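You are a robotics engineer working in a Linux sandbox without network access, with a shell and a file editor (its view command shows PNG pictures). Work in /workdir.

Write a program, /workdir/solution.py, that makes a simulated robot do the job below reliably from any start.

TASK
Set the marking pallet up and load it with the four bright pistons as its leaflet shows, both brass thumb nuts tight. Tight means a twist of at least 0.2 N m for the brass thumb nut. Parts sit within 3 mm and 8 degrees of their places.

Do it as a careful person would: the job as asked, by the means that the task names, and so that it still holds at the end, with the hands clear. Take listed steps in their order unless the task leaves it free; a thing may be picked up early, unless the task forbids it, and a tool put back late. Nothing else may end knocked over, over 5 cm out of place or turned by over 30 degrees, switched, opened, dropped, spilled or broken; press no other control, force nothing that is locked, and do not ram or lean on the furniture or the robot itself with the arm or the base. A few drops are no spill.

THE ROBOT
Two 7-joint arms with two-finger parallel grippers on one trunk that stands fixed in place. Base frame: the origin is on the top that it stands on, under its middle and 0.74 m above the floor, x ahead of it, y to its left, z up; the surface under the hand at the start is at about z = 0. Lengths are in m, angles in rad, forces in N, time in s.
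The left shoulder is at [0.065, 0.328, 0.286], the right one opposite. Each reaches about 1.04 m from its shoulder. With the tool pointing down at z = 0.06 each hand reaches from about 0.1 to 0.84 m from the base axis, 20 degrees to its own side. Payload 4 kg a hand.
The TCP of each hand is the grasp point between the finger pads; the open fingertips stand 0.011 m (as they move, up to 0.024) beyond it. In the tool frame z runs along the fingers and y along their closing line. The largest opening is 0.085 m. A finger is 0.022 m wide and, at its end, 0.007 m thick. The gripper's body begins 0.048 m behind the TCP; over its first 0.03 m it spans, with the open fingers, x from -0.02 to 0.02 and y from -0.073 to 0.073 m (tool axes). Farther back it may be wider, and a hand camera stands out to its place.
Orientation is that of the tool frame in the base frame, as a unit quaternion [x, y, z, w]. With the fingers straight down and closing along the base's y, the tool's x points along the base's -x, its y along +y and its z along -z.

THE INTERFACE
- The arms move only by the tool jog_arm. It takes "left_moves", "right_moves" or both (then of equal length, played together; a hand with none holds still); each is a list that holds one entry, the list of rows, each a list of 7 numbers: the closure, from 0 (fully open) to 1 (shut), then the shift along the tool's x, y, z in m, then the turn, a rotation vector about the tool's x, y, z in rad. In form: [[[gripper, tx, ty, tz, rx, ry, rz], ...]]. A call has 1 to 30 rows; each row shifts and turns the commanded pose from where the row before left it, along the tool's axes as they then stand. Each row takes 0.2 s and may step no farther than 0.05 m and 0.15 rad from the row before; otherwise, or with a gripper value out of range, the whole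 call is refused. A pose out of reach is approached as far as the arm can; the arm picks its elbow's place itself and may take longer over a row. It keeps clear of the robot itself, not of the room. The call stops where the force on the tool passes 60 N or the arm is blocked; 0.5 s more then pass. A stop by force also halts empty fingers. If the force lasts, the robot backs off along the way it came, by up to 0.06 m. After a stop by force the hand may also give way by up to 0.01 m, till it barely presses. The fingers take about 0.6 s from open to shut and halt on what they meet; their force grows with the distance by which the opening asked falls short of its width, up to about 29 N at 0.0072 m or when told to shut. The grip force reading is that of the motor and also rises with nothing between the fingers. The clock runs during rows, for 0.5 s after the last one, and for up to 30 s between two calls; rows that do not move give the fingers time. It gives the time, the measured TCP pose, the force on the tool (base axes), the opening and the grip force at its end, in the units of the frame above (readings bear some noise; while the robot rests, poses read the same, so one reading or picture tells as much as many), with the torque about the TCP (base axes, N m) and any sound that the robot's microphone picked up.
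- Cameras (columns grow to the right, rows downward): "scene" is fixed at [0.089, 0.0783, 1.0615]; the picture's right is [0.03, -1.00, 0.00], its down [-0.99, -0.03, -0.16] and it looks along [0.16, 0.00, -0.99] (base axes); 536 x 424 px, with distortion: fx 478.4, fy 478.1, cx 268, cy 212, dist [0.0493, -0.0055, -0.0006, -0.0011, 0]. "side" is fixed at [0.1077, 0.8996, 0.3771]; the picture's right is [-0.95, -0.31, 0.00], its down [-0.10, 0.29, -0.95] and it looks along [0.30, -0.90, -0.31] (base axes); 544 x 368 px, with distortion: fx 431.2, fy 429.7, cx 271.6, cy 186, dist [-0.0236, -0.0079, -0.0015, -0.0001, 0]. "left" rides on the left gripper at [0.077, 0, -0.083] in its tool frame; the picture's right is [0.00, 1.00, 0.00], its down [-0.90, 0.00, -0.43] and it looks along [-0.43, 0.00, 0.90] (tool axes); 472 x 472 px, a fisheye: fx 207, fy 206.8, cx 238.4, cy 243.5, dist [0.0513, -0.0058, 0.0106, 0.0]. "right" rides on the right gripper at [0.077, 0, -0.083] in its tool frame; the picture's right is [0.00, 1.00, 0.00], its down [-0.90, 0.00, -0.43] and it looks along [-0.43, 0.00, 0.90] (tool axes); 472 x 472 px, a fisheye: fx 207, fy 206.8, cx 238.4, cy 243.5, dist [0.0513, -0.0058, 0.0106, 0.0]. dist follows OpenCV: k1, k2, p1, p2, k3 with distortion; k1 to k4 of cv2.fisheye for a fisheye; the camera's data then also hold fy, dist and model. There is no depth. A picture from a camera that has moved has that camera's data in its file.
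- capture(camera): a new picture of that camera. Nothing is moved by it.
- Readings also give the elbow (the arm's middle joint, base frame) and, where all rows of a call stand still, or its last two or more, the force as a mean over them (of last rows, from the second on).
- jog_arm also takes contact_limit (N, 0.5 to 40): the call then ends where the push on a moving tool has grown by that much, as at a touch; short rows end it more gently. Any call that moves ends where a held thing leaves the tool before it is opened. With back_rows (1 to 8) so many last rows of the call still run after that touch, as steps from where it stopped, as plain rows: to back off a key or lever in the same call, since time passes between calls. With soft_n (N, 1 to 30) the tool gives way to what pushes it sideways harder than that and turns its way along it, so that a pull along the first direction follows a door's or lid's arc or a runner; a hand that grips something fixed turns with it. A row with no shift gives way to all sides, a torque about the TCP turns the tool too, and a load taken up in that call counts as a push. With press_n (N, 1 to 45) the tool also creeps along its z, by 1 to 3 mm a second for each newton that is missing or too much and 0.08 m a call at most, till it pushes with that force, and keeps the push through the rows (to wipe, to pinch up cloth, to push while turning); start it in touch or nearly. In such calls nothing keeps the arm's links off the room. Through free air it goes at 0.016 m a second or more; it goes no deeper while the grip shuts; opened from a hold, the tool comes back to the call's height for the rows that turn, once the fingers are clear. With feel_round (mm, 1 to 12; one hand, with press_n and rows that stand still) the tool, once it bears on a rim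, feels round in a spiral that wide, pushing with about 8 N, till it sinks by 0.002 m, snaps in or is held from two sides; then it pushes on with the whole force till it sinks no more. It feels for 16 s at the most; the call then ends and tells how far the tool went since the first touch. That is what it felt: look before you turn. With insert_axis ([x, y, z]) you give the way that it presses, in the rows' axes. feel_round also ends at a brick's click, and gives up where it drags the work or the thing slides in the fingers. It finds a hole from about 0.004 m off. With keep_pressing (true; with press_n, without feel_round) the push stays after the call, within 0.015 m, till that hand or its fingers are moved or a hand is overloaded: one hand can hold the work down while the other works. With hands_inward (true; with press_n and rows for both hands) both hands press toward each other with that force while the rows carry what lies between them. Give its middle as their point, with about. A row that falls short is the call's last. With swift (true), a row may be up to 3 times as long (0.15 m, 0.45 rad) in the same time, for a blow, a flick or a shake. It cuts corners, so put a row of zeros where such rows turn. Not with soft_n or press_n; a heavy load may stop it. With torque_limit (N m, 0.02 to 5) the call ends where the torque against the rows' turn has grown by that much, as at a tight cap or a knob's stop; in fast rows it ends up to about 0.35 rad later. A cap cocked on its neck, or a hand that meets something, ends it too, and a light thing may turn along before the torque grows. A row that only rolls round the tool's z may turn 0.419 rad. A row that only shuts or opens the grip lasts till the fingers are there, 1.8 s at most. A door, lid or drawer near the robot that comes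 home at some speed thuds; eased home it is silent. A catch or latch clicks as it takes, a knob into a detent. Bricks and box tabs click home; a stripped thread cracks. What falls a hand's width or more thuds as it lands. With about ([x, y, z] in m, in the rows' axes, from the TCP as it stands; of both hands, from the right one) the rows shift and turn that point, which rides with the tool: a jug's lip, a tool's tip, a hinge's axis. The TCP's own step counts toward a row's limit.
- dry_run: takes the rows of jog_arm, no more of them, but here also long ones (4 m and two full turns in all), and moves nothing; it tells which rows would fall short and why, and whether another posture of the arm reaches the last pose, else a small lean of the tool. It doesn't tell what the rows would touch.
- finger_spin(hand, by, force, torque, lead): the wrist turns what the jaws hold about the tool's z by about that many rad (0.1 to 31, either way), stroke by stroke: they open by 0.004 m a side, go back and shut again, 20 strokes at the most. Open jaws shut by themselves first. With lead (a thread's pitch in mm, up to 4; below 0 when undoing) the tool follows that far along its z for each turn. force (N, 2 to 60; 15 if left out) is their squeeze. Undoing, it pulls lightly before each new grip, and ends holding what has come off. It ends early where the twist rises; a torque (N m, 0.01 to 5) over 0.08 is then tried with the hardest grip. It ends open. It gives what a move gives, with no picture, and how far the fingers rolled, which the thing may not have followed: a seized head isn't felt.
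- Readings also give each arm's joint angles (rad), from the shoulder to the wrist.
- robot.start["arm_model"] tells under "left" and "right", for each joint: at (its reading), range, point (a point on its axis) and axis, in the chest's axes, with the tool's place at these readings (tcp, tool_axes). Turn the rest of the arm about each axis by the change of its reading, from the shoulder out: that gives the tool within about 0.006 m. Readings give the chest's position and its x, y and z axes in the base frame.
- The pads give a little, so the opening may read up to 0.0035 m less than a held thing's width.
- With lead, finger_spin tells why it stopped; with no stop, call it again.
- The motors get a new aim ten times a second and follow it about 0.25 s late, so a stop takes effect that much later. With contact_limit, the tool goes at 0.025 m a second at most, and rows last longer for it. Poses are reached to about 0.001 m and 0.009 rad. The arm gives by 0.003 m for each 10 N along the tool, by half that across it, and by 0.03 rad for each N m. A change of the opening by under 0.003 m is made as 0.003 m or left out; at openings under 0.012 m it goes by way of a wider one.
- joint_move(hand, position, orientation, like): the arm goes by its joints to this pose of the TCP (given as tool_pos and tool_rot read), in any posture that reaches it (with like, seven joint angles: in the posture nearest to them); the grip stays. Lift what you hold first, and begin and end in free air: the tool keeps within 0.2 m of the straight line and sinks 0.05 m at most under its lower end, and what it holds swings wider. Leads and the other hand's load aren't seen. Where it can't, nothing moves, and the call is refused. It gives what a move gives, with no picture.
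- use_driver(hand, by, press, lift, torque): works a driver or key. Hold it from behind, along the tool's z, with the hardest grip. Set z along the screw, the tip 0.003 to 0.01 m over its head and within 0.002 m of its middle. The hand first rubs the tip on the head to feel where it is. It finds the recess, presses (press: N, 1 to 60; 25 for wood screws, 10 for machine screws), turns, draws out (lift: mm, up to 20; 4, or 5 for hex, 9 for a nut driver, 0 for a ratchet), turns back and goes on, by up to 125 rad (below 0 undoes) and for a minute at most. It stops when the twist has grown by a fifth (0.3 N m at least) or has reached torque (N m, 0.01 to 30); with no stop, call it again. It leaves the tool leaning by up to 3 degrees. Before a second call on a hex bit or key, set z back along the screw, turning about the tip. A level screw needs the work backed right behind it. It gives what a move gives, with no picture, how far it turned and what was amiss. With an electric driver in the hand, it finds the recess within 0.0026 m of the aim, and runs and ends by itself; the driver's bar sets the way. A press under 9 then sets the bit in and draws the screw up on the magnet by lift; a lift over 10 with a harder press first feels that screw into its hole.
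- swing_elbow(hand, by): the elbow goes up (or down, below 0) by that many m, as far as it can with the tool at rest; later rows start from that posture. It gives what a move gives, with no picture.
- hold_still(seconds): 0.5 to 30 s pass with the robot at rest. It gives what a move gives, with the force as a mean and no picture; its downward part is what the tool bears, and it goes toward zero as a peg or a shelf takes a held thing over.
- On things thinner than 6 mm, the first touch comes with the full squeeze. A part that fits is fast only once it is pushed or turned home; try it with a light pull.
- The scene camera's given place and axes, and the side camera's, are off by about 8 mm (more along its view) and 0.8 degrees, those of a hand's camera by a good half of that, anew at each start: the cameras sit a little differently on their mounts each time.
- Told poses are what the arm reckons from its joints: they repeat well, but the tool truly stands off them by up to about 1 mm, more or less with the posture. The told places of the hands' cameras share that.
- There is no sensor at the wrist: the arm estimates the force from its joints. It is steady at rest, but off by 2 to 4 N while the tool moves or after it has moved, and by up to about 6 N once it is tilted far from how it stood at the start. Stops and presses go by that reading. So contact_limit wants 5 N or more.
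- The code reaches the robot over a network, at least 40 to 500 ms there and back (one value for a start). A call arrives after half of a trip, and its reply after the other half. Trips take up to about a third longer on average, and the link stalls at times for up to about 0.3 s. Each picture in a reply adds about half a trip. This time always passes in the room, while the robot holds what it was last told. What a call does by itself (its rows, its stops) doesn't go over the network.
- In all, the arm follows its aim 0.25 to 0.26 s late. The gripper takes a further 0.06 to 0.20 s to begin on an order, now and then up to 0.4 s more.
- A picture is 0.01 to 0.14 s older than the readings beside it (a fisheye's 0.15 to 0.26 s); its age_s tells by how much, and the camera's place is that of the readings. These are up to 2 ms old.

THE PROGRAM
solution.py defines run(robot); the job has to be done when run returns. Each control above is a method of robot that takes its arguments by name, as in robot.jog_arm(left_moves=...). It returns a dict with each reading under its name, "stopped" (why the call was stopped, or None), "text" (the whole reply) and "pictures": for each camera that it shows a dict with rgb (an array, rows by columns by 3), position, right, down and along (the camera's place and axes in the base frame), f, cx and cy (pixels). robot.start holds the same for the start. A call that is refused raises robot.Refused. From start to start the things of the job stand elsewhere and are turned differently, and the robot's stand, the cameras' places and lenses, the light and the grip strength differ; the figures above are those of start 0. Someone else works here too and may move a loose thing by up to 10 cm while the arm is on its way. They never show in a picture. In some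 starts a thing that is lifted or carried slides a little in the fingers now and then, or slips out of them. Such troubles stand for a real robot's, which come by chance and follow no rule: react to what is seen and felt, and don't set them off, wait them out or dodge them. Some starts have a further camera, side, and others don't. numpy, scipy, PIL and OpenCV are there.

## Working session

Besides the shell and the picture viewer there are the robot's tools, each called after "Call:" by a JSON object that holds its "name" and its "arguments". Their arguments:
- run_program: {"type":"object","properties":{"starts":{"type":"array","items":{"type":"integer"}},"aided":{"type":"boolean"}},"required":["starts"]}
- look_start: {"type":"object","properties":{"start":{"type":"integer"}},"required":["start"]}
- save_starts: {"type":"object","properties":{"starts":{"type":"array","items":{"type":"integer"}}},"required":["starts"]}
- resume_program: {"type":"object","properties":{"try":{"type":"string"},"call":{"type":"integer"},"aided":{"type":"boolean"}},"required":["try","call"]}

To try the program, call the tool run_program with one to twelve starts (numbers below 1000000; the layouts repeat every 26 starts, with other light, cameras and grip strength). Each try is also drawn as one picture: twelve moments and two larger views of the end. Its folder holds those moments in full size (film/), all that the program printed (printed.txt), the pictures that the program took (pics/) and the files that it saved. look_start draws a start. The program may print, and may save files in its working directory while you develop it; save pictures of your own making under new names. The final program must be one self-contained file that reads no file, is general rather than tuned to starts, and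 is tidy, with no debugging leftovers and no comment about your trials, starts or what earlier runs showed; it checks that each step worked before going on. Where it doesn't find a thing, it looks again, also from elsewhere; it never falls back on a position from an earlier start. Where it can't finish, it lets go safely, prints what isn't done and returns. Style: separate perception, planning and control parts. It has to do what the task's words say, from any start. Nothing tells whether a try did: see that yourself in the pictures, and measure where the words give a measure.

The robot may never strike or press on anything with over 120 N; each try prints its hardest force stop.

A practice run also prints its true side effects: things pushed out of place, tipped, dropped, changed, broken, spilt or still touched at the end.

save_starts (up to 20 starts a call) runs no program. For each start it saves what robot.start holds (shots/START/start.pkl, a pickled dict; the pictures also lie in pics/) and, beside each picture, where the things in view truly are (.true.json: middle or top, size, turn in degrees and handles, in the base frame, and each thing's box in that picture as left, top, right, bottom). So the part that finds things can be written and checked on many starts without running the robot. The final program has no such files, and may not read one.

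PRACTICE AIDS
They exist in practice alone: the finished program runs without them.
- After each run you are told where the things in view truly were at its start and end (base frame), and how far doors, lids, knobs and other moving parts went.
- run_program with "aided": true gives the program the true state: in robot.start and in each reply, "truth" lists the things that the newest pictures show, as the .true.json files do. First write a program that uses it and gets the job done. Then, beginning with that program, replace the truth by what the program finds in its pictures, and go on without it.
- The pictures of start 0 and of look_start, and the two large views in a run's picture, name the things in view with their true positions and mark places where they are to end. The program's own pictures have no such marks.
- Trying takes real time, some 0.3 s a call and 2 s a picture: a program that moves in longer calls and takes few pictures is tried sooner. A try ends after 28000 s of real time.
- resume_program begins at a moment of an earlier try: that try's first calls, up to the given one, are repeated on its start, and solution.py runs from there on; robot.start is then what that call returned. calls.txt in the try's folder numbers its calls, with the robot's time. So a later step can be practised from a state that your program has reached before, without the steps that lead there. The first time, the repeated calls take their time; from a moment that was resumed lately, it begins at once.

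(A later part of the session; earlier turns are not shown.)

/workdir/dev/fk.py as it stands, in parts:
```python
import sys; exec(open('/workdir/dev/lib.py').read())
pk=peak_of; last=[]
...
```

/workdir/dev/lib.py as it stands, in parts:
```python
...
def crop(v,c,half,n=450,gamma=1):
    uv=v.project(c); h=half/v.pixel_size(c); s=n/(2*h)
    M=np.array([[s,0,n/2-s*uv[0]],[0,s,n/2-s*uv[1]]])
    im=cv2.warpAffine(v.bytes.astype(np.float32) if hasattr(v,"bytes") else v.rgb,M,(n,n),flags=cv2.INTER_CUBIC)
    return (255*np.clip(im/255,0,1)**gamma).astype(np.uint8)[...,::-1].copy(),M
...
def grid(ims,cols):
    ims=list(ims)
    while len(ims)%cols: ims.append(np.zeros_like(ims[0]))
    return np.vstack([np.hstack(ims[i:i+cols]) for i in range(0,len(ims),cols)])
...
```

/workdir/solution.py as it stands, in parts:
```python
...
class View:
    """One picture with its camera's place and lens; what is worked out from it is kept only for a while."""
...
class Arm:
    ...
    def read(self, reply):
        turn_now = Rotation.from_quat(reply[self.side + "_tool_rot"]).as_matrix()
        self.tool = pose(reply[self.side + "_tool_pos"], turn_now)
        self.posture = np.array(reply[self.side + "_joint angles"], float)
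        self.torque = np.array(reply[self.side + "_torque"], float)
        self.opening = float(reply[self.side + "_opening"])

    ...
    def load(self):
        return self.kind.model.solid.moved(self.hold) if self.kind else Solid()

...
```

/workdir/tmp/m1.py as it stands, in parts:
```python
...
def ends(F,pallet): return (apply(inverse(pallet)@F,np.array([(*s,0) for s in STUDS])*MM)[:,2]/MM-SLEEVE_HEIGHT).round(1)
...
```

Call:
{"name": "run_program", "arguments": {"starts": [324,325,326,327,328,329]}}

```text
start 324: the program ran to its end; ended at 1735 s after 563 calls; force stops 0; side effects: none; picture: runs/051_start324/film.png
truly, at the start (base frame, m): marking pallet middle [0.306, 0.304, 0.045], turned -93.0 degrees; blue spigot middle [0.101, 0.509, 0.017], turned -138.0 degrees; index pin middle [0.145, 0.616, 0.016], turned 47.0 degrees; wide bright piston middle [0.146, 0.156, 0.023], turned -153.0 degrees; red spigot middle [0.137, 0.259, 0.018], turned -2.0 degrees; index pin middle [0.056, 0.655, 0.016], turned 122.0 degrees; narrow bright piston middle [0.136, 0.058, 0.02], turned 173.0 degrees; red spigot middle [0.321, 0.656, 0.027], turned 8.0 degrees; index pin middle [0.268, 0.666, 0.016], turned 11.0 degrees; narrow bright piston middle [0.237, 0.131, 0.02], turned -172.0 degrees; blue spigot middle [0.275, 0.501, 0.027], turned 0.0 degrees; index pin middle [0.446, 0.342, 0.016], turned 95.0 degrees; wide bright piston middle [0.222, 0.026, 0.023], turned -159.0 degrees; spacer sleeve middle [0.388, 0.62, 0.046], turned -90.0 degrees; spacer sleeve middle [0.388, 0.572, 0.046], turned -90.0 degrees; mask plate middle [0.407, 0.072, 0.013], turned -90.0 degrees
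truly, at the end (base frame, m): marking pallet middle [0.306, 0.304, 0.045], turned -93.0 degrees; blue spigot middle [0.255, 0.346, 0.025], turned -93.0 degrees; index pin middle [0.385, 0.26, 0.024], turned -137.0 degrees; wide bright piston middle [0.267, 0.345, 0.047], turned -93.0 degrees; red spigot middle [0.362, 0.341, 0.029], turned 87.0 degrees; index pin middle [0.39, 0.339, 0.024], turned 135.0 degrees; narrow bright piston middle [0.264, 0.266, 0.051], turned -92.0 degrees; red spigot middle [0.25, 0.267, 0.029], turned -92.0 degrees; index pin middle [0.226, 0.348, 0.024], turned 98.0 degrees; narrow bright piston middle [0.348, 0.342, 0.051], turned -92.0 degrees; blue spigot middle [0.356, 0.261, 0.025], turned 87.0 degrees; index pin middle [0.222, 0.268, 0.024], turned -102.0 degrees; wide bright piston middle [0.344, 0.262, 0.047], turned -93.0 degrees; spacer sleeve middle [0.301, 0.216, 0.044], turned 13.0 degrees; spacer sleeve middle [0.31, 0.391, 0.044], turned 116.0 degrees; mask plate middle [0.305, 0.304, 0.083], turned -93.0 degrees
the blue spigot slipped out of the fingers
the narrow piston slipped out of the fingers
The pallet is set up and loaded; both nuts are tight.

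start 325: the program ran to its end; ended at 1440 s after 511 calls; force stops 0; side effects: none; picture: runs/051_start325/film.png
truly, at the start (base frame, m): marking pallet middle [0.286, 0.613, 0.045], turned -96.0 degrees; blue spigot middle [0.228, 0.972, 0.021], turned 35.0 degrees; index pin middle [0.056, 0.878, 0.016], turned 62.0 degrees; wide bright piston middle [0.08, 0.521, 0.023], turned 84.0 degrees; red spigot middle [0.205, 0.799, 0.031], turned 0.0 degrees; index pin middle [0.062, 0.603, 0.016], turned -53.0 degrees; narrow bright piston middle [0.061, 0.425, 0.02], turned -132.0 degrees; red spigot middle [0.112, 0.826, 0.018], turned -18.0 degrees; index pin middle [0.446, 0.583, 0.016], turned 8.0 degrees; narrow bright piston middle [0.264, 0.441, 0.02], turned -98.0 degrees; blue spigot middle [0.275, 0.801, 0.027], turned 0.0 degrees; index pin middle [0.142, 0.56, 0.016], turned 27.0 degrees; wide bright piston middle [0.224, 0.302, 0.023], turned -162.0 degrees; spacer sleeve middle [0.388, 0.92, 0.046], turned -90.0 degrees; spacer sleeve middle [0.388, 0.872, 0.046], turned -90.0 degrees; mask plate middle [0.407, 0.372, 0.013], turned -90.0 degrees
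truly, at the end (base frame, m): marking pallet middle [0.286, 0.613, 0.045], turned -96.0 degrees; blue spigot middle [0.238, 0.659, 0.025], turned -96.0 degrees; index pin middle [0.209, 0.662, 0.024], turned 26.0 degrees; wide bright piston middle [0.251, 0.657, 0.047], turned 83.0 degrees; red spigot middle [0.344, 0.647, 0.029], turned 84.0 degrees; index pin middle [0.363, 0.564, 0.024], turned -105.0 degrees; narrow bright piston middle [0.33, 0.648, 0.051], turned -97.0 degrees; red spigot middle [0.227, 0.579, 0.029], turned -96.0 degrees; index pin middle [0.372, 0.644, 0.024], turned 32.0 degrees; narrow bright piston middle [0.241, 0.578, 0.051], turned -96.0 degrees; blue spigot middle [0.333, 0.567, 0.025], turned 84.0 degrees; index pin middle [0.2, 0.582, 0.024], turned -24.0 degrees; wide bright piston middle [0.321, 0.568, 0.047], turned -96.0 degrees; spacer sleeve middle [0.295, 0.701, 0.044], turned 128.0 degrees; spacer sleeve middle [0.276, 0.525, 0.044], turned 115.0 degrees; mask plate middle [0.286, 0.613, 0.083], turned -96.0 degrees
The pallet is set up and loaded; both nuts are tight.

start 326: the program ran to its end; ended at 1436 s after 549 calls; force stops 0; side effects: none; picture: runs/051_start326/film.png
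truly, at the start (base frame, m): marking pallet middle [0.343, 0.569, 0.045], turned -94.0 degrees; blue spigot middle [0.059, 0.804, 0.017], turned -59.0 degrees; index pin middle [0.492, 0.934, 0.016], turned -78.0 degrees; wide bright piston middle [0.26, 0.327, 0.023], turned -55.0 degrees; red spigot middle [0.614, 0.843, 0.018], turned 70.0 degrees; index pin middle [0.255, 0.859, 0.019], turned -151.0 degrees; narrow bright piston middle [0.173, 0.469, 0.02], turned -86.0 degrees; red spigot middle [0.111, 0.556, 0.018], turned 14.0 degrees; index pin middle [0.176, 0.9, 0.016], turned 30.0 degrees; narrow bright piston middle [0.157, 0.327, 0.02], turned -136.0 degrees; blue spigot middle [0.325, 0.751, 0.027], turned 0.0 degrees; index pin middle [0.187, 0.683, 0.016], turned 60.0 degrees; wide bright piston middle [0.296, 0.208, 0.023], turned 88.0 degrees; spacer sleeve middle [0.438, 0.87, 0.046], turned -90.0 degrees; spacer sleeve middle [0.438, 0.822, 0.046], turned -90.0 degrees; mask plate middle [0.44, 0.305, 0.013], turned -87.0 degrees
truly, at the end (base frame, m): marking pallet middle [0.343, 0.569, 0.045], turned -94.0 degrees; blue spigot middle [0.393, 0.525, 0.025], turned 86.0 degrees; index pin middle [0.423, 0.523, 0.024], turned 24.0 degrees; wide bright piston middle [0.307, 0.611, 0.047], turned -94.0 degrees; red spigot middle [0.4, 0.605, 0.029], turned 87.0 degrees; index pin middle [0.258, 0.534, 0.024], turned -84.0 degrees; narrow bright piston middle [0.386, 0.605, 0.051], turned 87.0 degrees; red spigot middle [0.286, 0.533, 0.029], turned -93.0 degrees; index pin middle [0.428, 0.603, 0.024], turned -4.0 degrees; narrow bright piston middle [0.3, 0.531, 0.051], turned -94.0 degrees; blue spigot middle [0.294, 0.612, 0.025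], turned -94.0 degrees; index pin middle [0.265, 0.615, 0.024], turned 26.0 degrees; wide bright piston middle [0.38, 0.526, 0.047], turned -95.0 degrees; spacer sleeve middle [0.349, 0.657, 0.044], turned -95.0 degrees; spacer sleeve middle [0.336, 0.481, 0.044], turned -110.0 degrees; mask plate middle [0.343, 0.569, 0.083], turned -94.0 degrees
the blue spigot slipped out of the fingers
the index pin is not where it was seen
the mask plate slipped out of the fingers
The pallet is set up and loaded; both nuts are tight.

start 327: the program ran to its end; ended at 1409 s after 525 calls; force stops 0; side effects: none; picture: runs/051_start327/film.png
truly, at the start (base frame, m): marking pallet middle [0.409, 0.346, 0.045], turned 6.0 degrees; blue spigot middle [0.1, 0.456, 0.017], turned -162.0 degrees; index pin middle [0.243, 0.453, 0.016], turned 34.0 degrees; wide bright piston middle [0.27, 0.167, 0.023], turned -7.0 degrees; red spigot middle [0.573, 0.64, 0.018], turned 121.0 degrees; index pin middle [0.38, 0.72, 0.016], turned 162.0 degrees; narrow bright piston middle [0.152, 0.029, 0.02], turned -33.0 degrees; red spigot middle [0.26, 0.715, 0.02], turned -104.0 degrees; index pin middle [0.401, 0.482, 0.016], turned 148.0 degrees; narrow bright piston middle [0.195, 0.325, 0.02], turned -118.0 degrees; blue spigot middle [0.11, 0.672, 0.017], turned -67.0 degrees; index pin middle [0.262, 0.317, 0.016], turned 107.0 degrees; wide bright piston middle [0.16, 0.146, 0.023], turned 99.0 degrees; spacer sleeve middle [0.438, 0.67, 0.046], turned -90.0 degrees; spacer sleeve middle [0.438, 0.622, 0.046], turned -90.0 degrees; mask plate middle [0.428, 0.1, 0.013], turned -87.0 degrees
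truly, at the end (base frame, m): marking pallet middle [0.409, 0.346, 0.045], turned 6.0 degrees; blue spigot middle [0.443, 0.402, 0.025], turned -174.0 degrees; index pin middle [0.361, 0.423, 0.024], turned 115.0 degrees; wide bright piston middle [0.373, 0.301, 0.047], turned 6.0 degrees; red spigot middle [0.454, 0.296, 0.029], turned 6.0 degrees; index pin middle [0.457, 0.268, 0.024], turned 168.0 degrees; narrow bright piston middle [0.365, 0.382, 0.051], turned 6.0 degrees; red spigot middle [0.364, 0.396, 0.029], turned -175.0 degrees; index pin middle [0.441, 0.432, 0.024], turned 154.0 degrees; narrow bright piston middle [0.452, 0.311, 0.051], turned -175.0 degrees; blue spigot middle [0.374, 0.289, 0.025], turned 6.0 degrees; index pin middle [0.377, 0.26, 0.024], turned -7.0 degrees; wide bright piston middle [0.445, 0.39, 0.047], turned -174.0 degrees; spacer sleeve middle [0.497, 0.355, 0.044], turned -129.0 degrees; spacer sleeve middle [0.321, 0.337, 0.044], turned -54.0 degrees; mask plate middle [0.409, 0.346, 0.083], turned -174.0 degrees
the wide piston is not where it was seen
The pallet is set up and loaded; both nuts are tight.

start 328: the program ran to its end; ended at 1581 s after 577 calls; force stops 0; side effects: none; picture: runs/051_start328/film.png
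truly, at the start (base frame, m): marking pallet middle [0.35, 0.153, 0.045], turned -172.0 degrees; blue spigot middle [0.142, 0.424, 0.017], turned -10.0 degrees; index pin middle [0.611, 0.468, 0.016], turned -95.0 degrees; wide bright piston middle [0.154, 0.228, 0.023], turned 26.0 degrees; red spigot middle [0.257, 0.36, 0.031], turned -1.0 degrees; index pin middle [0.165, 0.295, 0.016], turned 158.0 degrees; narrow bright piston middle [0.175, -0.057, 0.02], turned 61.0 degrees; red spigot middle [0.328, 0.456, 0.031], turned -1.0 degrees; index pin middle [0.158, 0.159, 0.016], turned 14.0 degrees; narrow bright piston middle [0.249, -0.081, 0.02], turned 91.0 degrees; blue spigot middle [0.258, 0.458, 0.027], turned 1.0 degrees; index pin middle [0.606, 0.411, 0.016], turned 48.0 degrees; wide bright piston middle [0.142, 0.086, 0.023], turned -165.0 degrees; spacer sleeve middle [0.442, 0.479, 0.046], turned -91.0 degrees; spacer sleeve middle [0.441, 0.431, 0.046], turned -91.0 degrees; mask plate middle [0.398, -0.146, 0.013], turned -94.0 degrees
truly, at the end (base frame, m): marking pallet middle [0.35, 0.153, 0.045], turned -172.0 degrees; blue spigot middle [0.317, 0.095, 0.025], turned 8.0 degrees; index pin middle [0.379, 0.24, 0.024], turned -88.0 degrees; wide bright piston middle [0.316, 0.107, 0.047], turned 8.0 degrees; red spigot middle [0.397, 0.105, 0.029], turned 8.0 degrees; index pin middle [0.299, 0.228, 0.024], turned -119.0 degrees; narrow bright piston middle [0.395, 0.119, 0.051], turned 7.0 degrees; red spigot middle [0.303, 0.201, 0.029], turned -172.0 degrees; index pin middle [0.322, 0.066, 0.024], turned -24.0 degrees; narrow bright piston middle [0.305, 0.187, 0.051], turned 8.0 degrees; blue spigot middle [0.383, 0.21, 0.025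], turned -173.0 degrees; index pin middle [0.401, 0.077, 0.024], turned -124.0 degrees; wide bright piston middle [0.385, 0.198, 0.047], turned -173.0 degrees; spacer sleeve middle [0.437, 0.165, 0.044], turned -145.0 degrees; spacer sleeve middle [0.263, 0.142, 0.044], turned -98.0 degrees; mask plate middle [0.35, 0.153, 0.083], turned -172.0 degrees
the wide piston slipped out of the fingers
The pallet is set up and loaded; both nuts are tight.

start 329: the program ran to its end; ended at 1336 s after 523 calls; force stops 0; side effects: none; picture: runs/051_start329/film.png
truly, at the start (base frame, m): marking pallet middle [0.352, 0.058, 0.045], turned -88.0 degrees; blue spigot middle [0.256, 0.426, 0.016], turned 111.0 degrees; index pin middle [0.179, 0.119, 0.016], turned 155.0 degrees; wide bright piston middle [0.292, -0.191, 0.023], turned -122.0 degrees; red spigot middle [0.255, 0.249, 0.031], turned 0.0 degrees; index pin middle [0.424, 0.428, 0.016], turned -127.0 degrees; narrow bright piston middle [0.168, -0.009, 0.02], turned -28.0 degrees; red spigot middle [0.113, 0.117, 0.018], turned -16.0 degrees; index pin middle [0.162, 0.198, 0.016], turned 119.0 degrees; narrow bright piston middle [0.191, -0.27, 0.02], turned -58.0 degrees; blue spigot middle [0.325, 0.251, 0.027], turned 0.0 degrees; index pin middle [0.493, -0.031, 0.016], turned 171.0 degrees; wide bright piston middle [0.071, -0.099, 0.023], turned 90.0 degrees; spacer sleeve middle [0.438, 0.37, 0.046], turned -90.0 degrees; spacer sleeve middle [0.438, 0.322, 0.046], turned -90.0 degrees; mask plate middle [0.426, -0.19, 0.013], turned -93.0 degrees
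truly, at the end (base frame, m): marking pallet middle [0.352, 0.058, 0.045], turned -88.0 degrees; blue spigot middle [0.298, 0.096, 0.025], turned -87.0 degrees; index pin middle [0.271, 0.015, 0.024], turned 21.0 degrees; wide bright piston middle [0.311, 0.096, 0.047], turned -88.0 degrees; red spigot middle [0.405, 0.1, 0.029], turned 92.0 degrees; index pin middle [0.432, 0.101, 0.024], turned 131.0 degrees; narrow bright piston middle [0.313, 0.015, 0.051], turned -88.0 degrees; red spigot middle [0.299, 0.016, 0.029], turned -88.0 degrees; index pin middle [0.268, 0.094, 0.024], turned 46.0 degrees; narrow bright piston middle [0.391, 0.099, 0.051], turned -88.0 degrees; blue spigot middle [0.406, 0.02, 0.025], turned 93.0 degrees; index pin middle [0.436, 0.021, 0.024], turned 173.0 degrees; wide bright piston middle [0.393, 0.02, 0.047], turned -88.0 degrees; spacer sleeve middle [0.355, -0.03, 0.044], turned -179.0 degrees; spacer sleeve middle [0.348, 0.145, 0.044], turned -118.0 degrees; mask plate middle [0.352, 0.057, 0.083], turned -88.0 degrees
the fingers did not shut on the wide piston
the wide piston is not where it was seen
The pallet is set up and loaded; both nuts are tight.
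```

View /workdir/runs/050_start320/film.png

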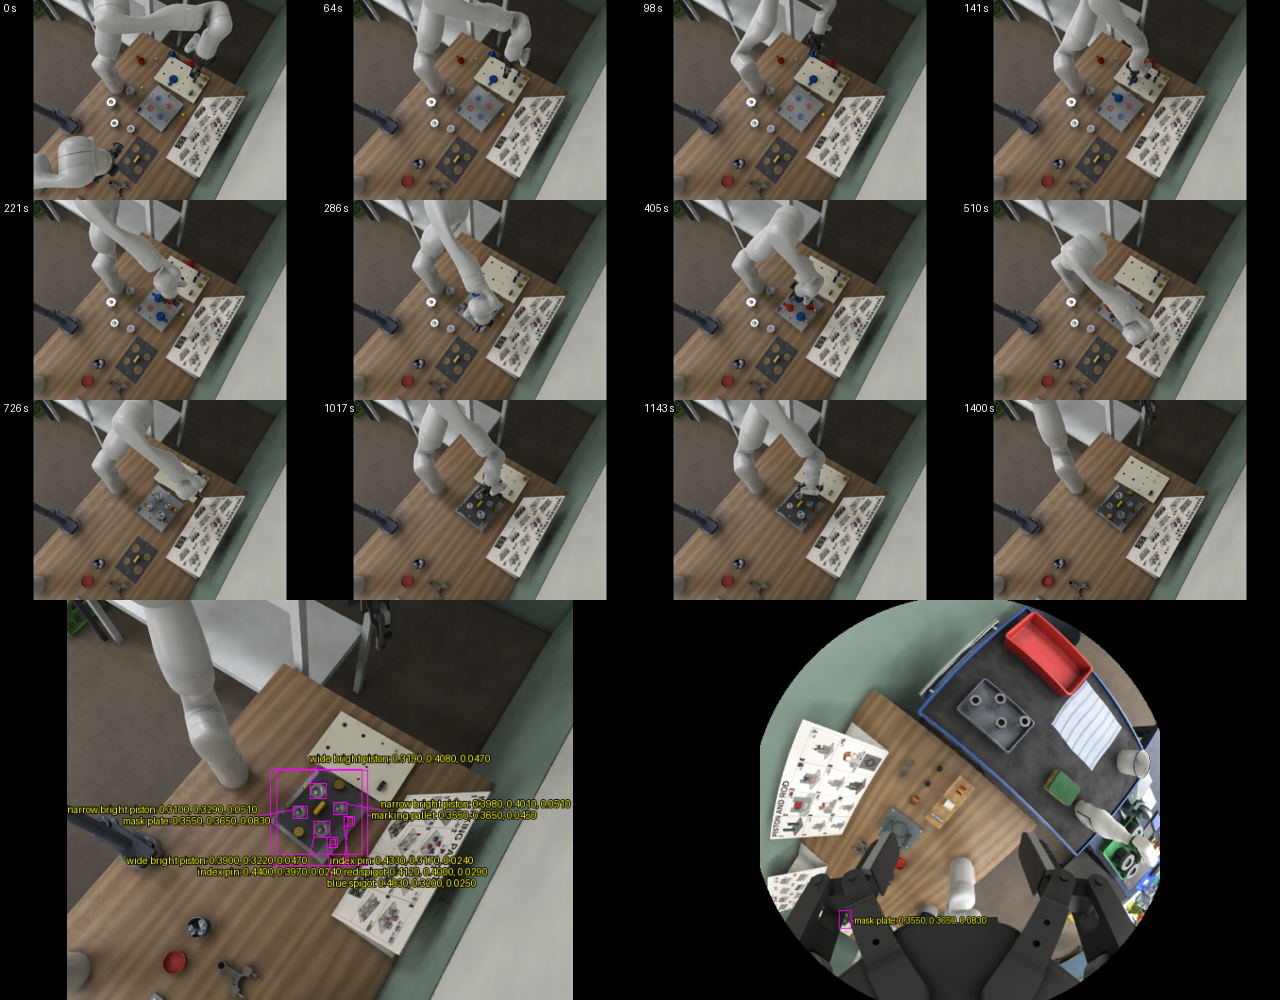

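```bash
cd /workdir; for d in runs/050_* runs/051_*; do echo $d $(grep -c finger_spin $d/calls.txt) spins; done
```

```text
runs/050_start315 6 spins
runs/050_start319 6 spins
runs/050_start320 6 spins
runs/050_start321 6 spins
runs/050_start322 6 spins
runs/050_start323 6 spins
runs/051_start324 6 spins
runs/051_start325 6 spins
runs/051_start326 6 spins
runs/051_start327 6 spins
runs/051_start328 6 spins
runs/051_start329 6 spins
```

```bash
cd /workdir && cmp solution.py runs/051_start329/solution.py && cmp solution.py runs/050_start319/solution.py && echo same; grep -n "#" solution.py | grep -v "=====" | head -40; cat > dev/endpics.py <<'EOF'
import sys; exec(open('/workdir/dev/lib.py').read())
import os
C={315:(.278,.596),319:(.287,.07),320:(.355,.365),321:(.249,.561),322:(.379,.355),323:(.345,.259),324:(.306,.304),325:(.286,.613),326:(.343,.569),327:(.409,.346),328:(.35,.153),329:(.352,.058)}
ims=[]
for s,c in C.items():
    d=glob.glob('/workdir/runs/05[01]_start%d'%s)[0]
    fs=[f for f in sorted(glob.glob(d+'/pics/*.json')) if ('left' in f or 'right' in f) and 'true' not in f][-2:]
    for f in fs:
        p=json.load(open(f)); p['rgb']=cv2.imread(f[:-5]+'.png')[...,::-1]
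        v=View(p,None); im,_=crop(v,np.array([*c,.05]),.15,330,.8)
        cv2.putText(im,'%d %s'%(s,os.path.basename(f)[:-5]),(4,16),0,.55,(0,255,255),1); ims.append(im)
cv2.imwrite('/workdir/tmp/ends.png',grid(ims,6))
EOF
python3 dev/endpics.py; for d in runs/050_* runs/051_*; do echo $d $(grep -B1 finger_spin $d/calls.txt | grep -v "^--" | awk '{t=$2-p; p=$2; if($4=="finger_spin") printf "%.0f ", t}'); done
```

```text
same
22:# Geometry
287:# Model of the robot
433:# Models of the parts (sizes in mm; a part's origin is the middle of the face it seats on)
469:    length: float    # along its x; 0 if the part is round there
502:    symmetry: int    # how many turns about its z look alike; 0 for any
503:    grips: list      # the usual one first
504:    goals: list      # its places, in the pallet's axes
505:    entry: float     # how far above its place it meets what takes it
506:    leans: tuple = ()            # the tilts at which it can lie, nearly upright
507:    falls: tuple = (90,)         # and fallen over
508:    proud: float = 0.0           # how far above its place it comes to rest when it is let down
509:    looks: tuple = ()            # how it looks lying and overturned, if that differs
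549:GROOVES = np.array([0.646, 0.75, 0.854])    # on a piston, as shares of its height
550:TIPPING = 60                                # the tilt from which a spigot still rights itself
645:# Perception: cameras and colours
785:# Perception: fitting models to the edges in pictures
948:# Perception: the bench, the pallet, the kit board and the leaflets
1086:# Perception: the loose parts
1091:FAINT = 0.2    # allowed for a piston, which hardly stands out against the pallet
1343:# Perception: the scene as a whole
1410:WORK_LENGTH = 0.95    # of the bench, from its end; beyond lies another job's place
1919:# Planning: free space, postures and routes
2050:# Planning: grasps and viewpoints
2055:BRINK = 0.11                     # how far from the bench's edge a part that tumbles may still go over it
2058:LEVELLEST = math.radians(100)    # the least angle between the fingers and straight up
2413:# Control: the arms
2571:# Control: getting about and looking
2738:# Control: taking and putting parts
2749:    # ---- where a part can go ----
2809:    # ---- taking ----
2912:    # ---- putting ----
3069:    # ---- the thumb nuts ----
3118:# Control: the job
runs/050_start315 61 70 52 64 62 60
runs/050_start319 62 71 52 63 62 52
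runs/050_start320 62 62 59 62 61 52
runs/050_start321 62 71 52 64 59 73
runs/050_start322 62 62 51 60 71 54
runs/050_start323 62 62 51 60 71 53
runs/051_start324 62 63 52 62 72 54
runs/051_start325 62 62 52 64 61 54
runs/051_start326 61 62 53 62 60 62
runs/051_start327 62 62 53 64 59 65
runs/051_start328 62 62 52 62 60 62
runs/051_start329 61 60 62 61 71 60
```

View /workdir/tmp/ends.png

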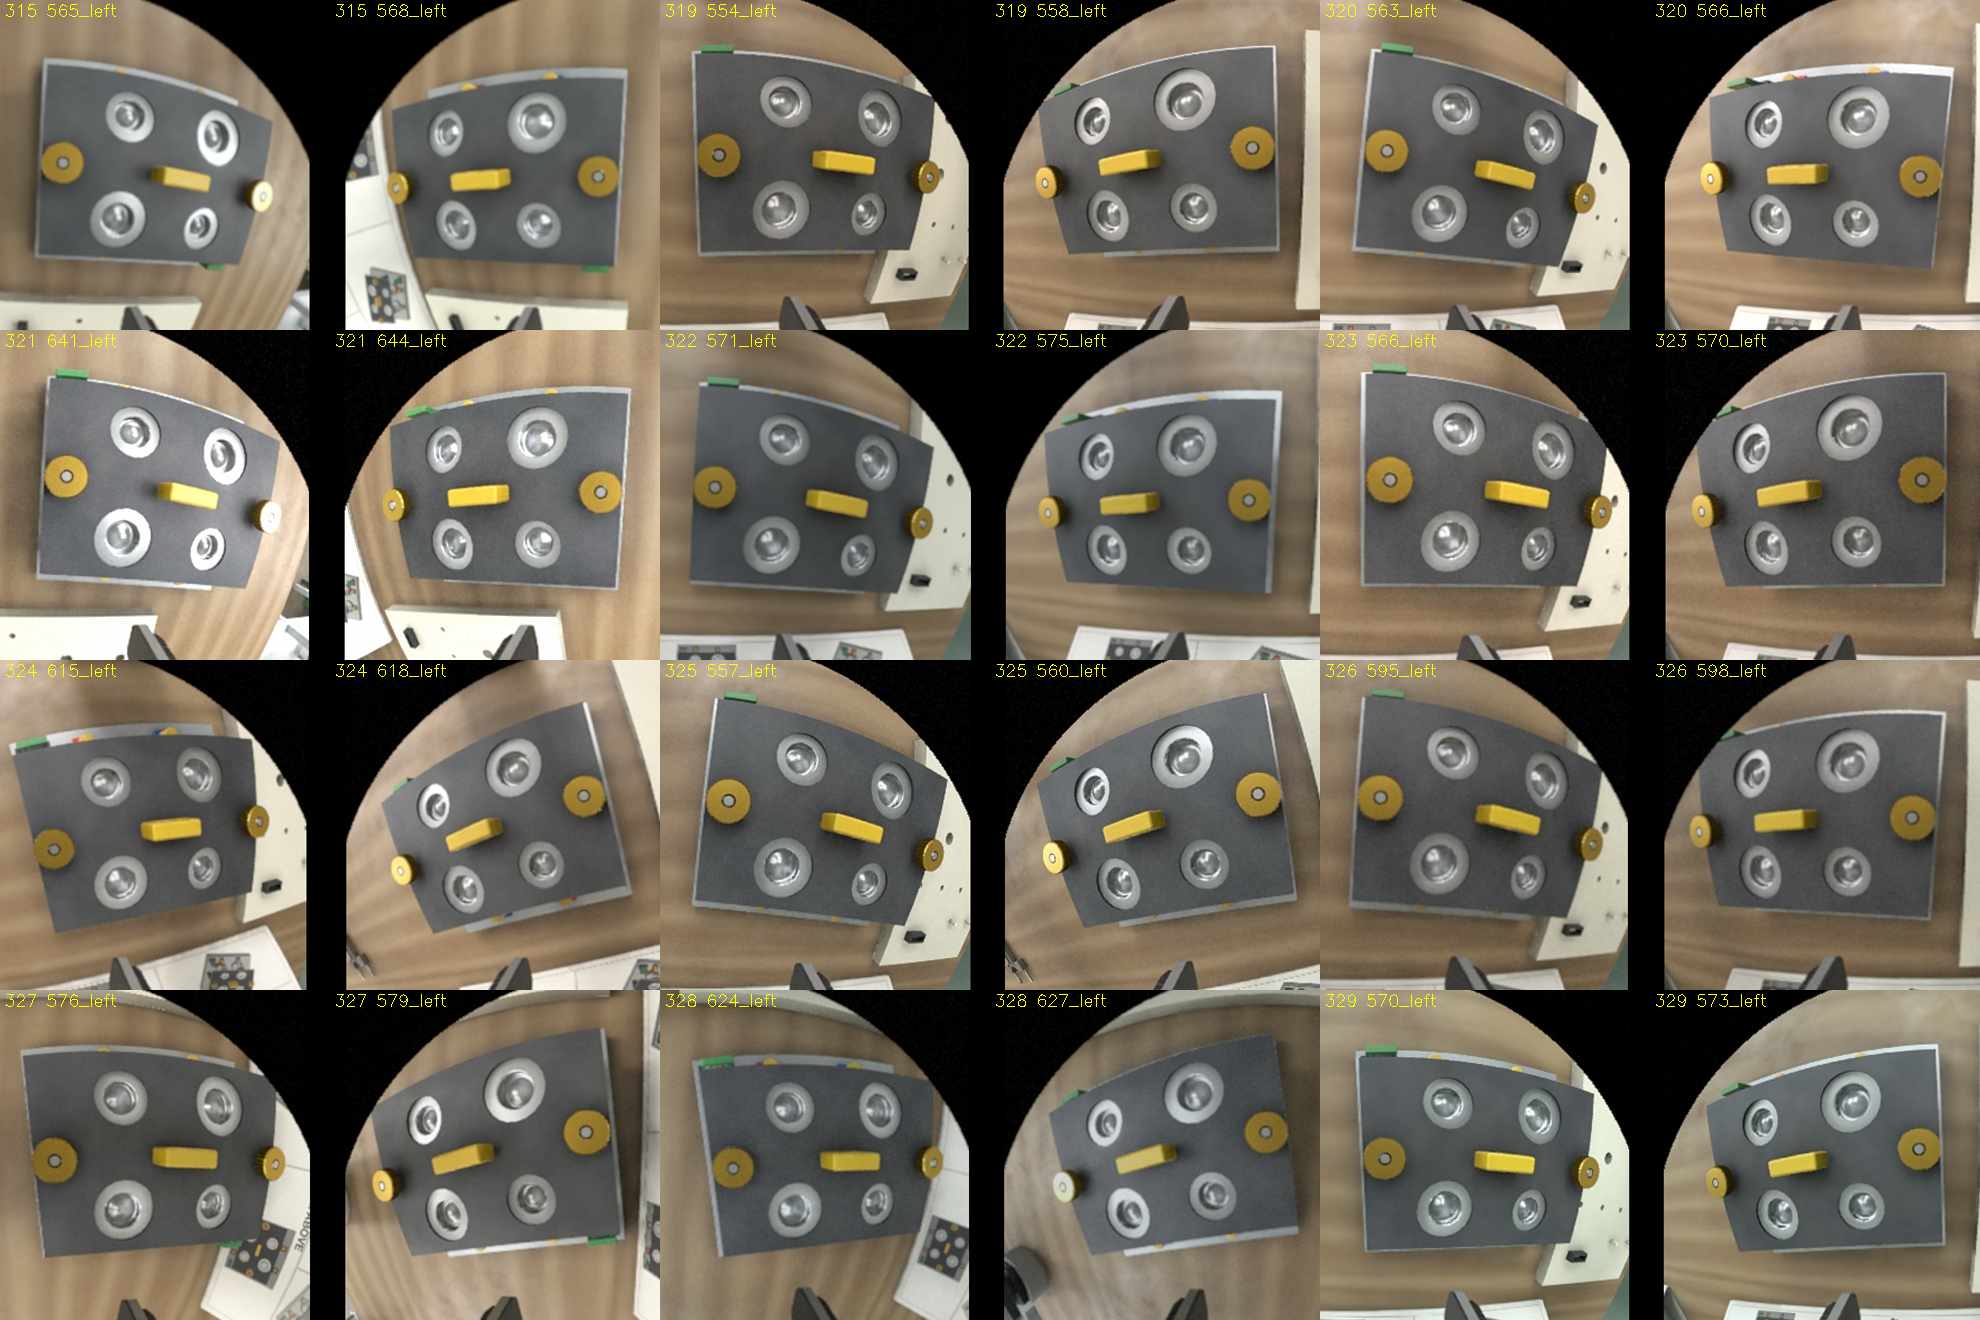

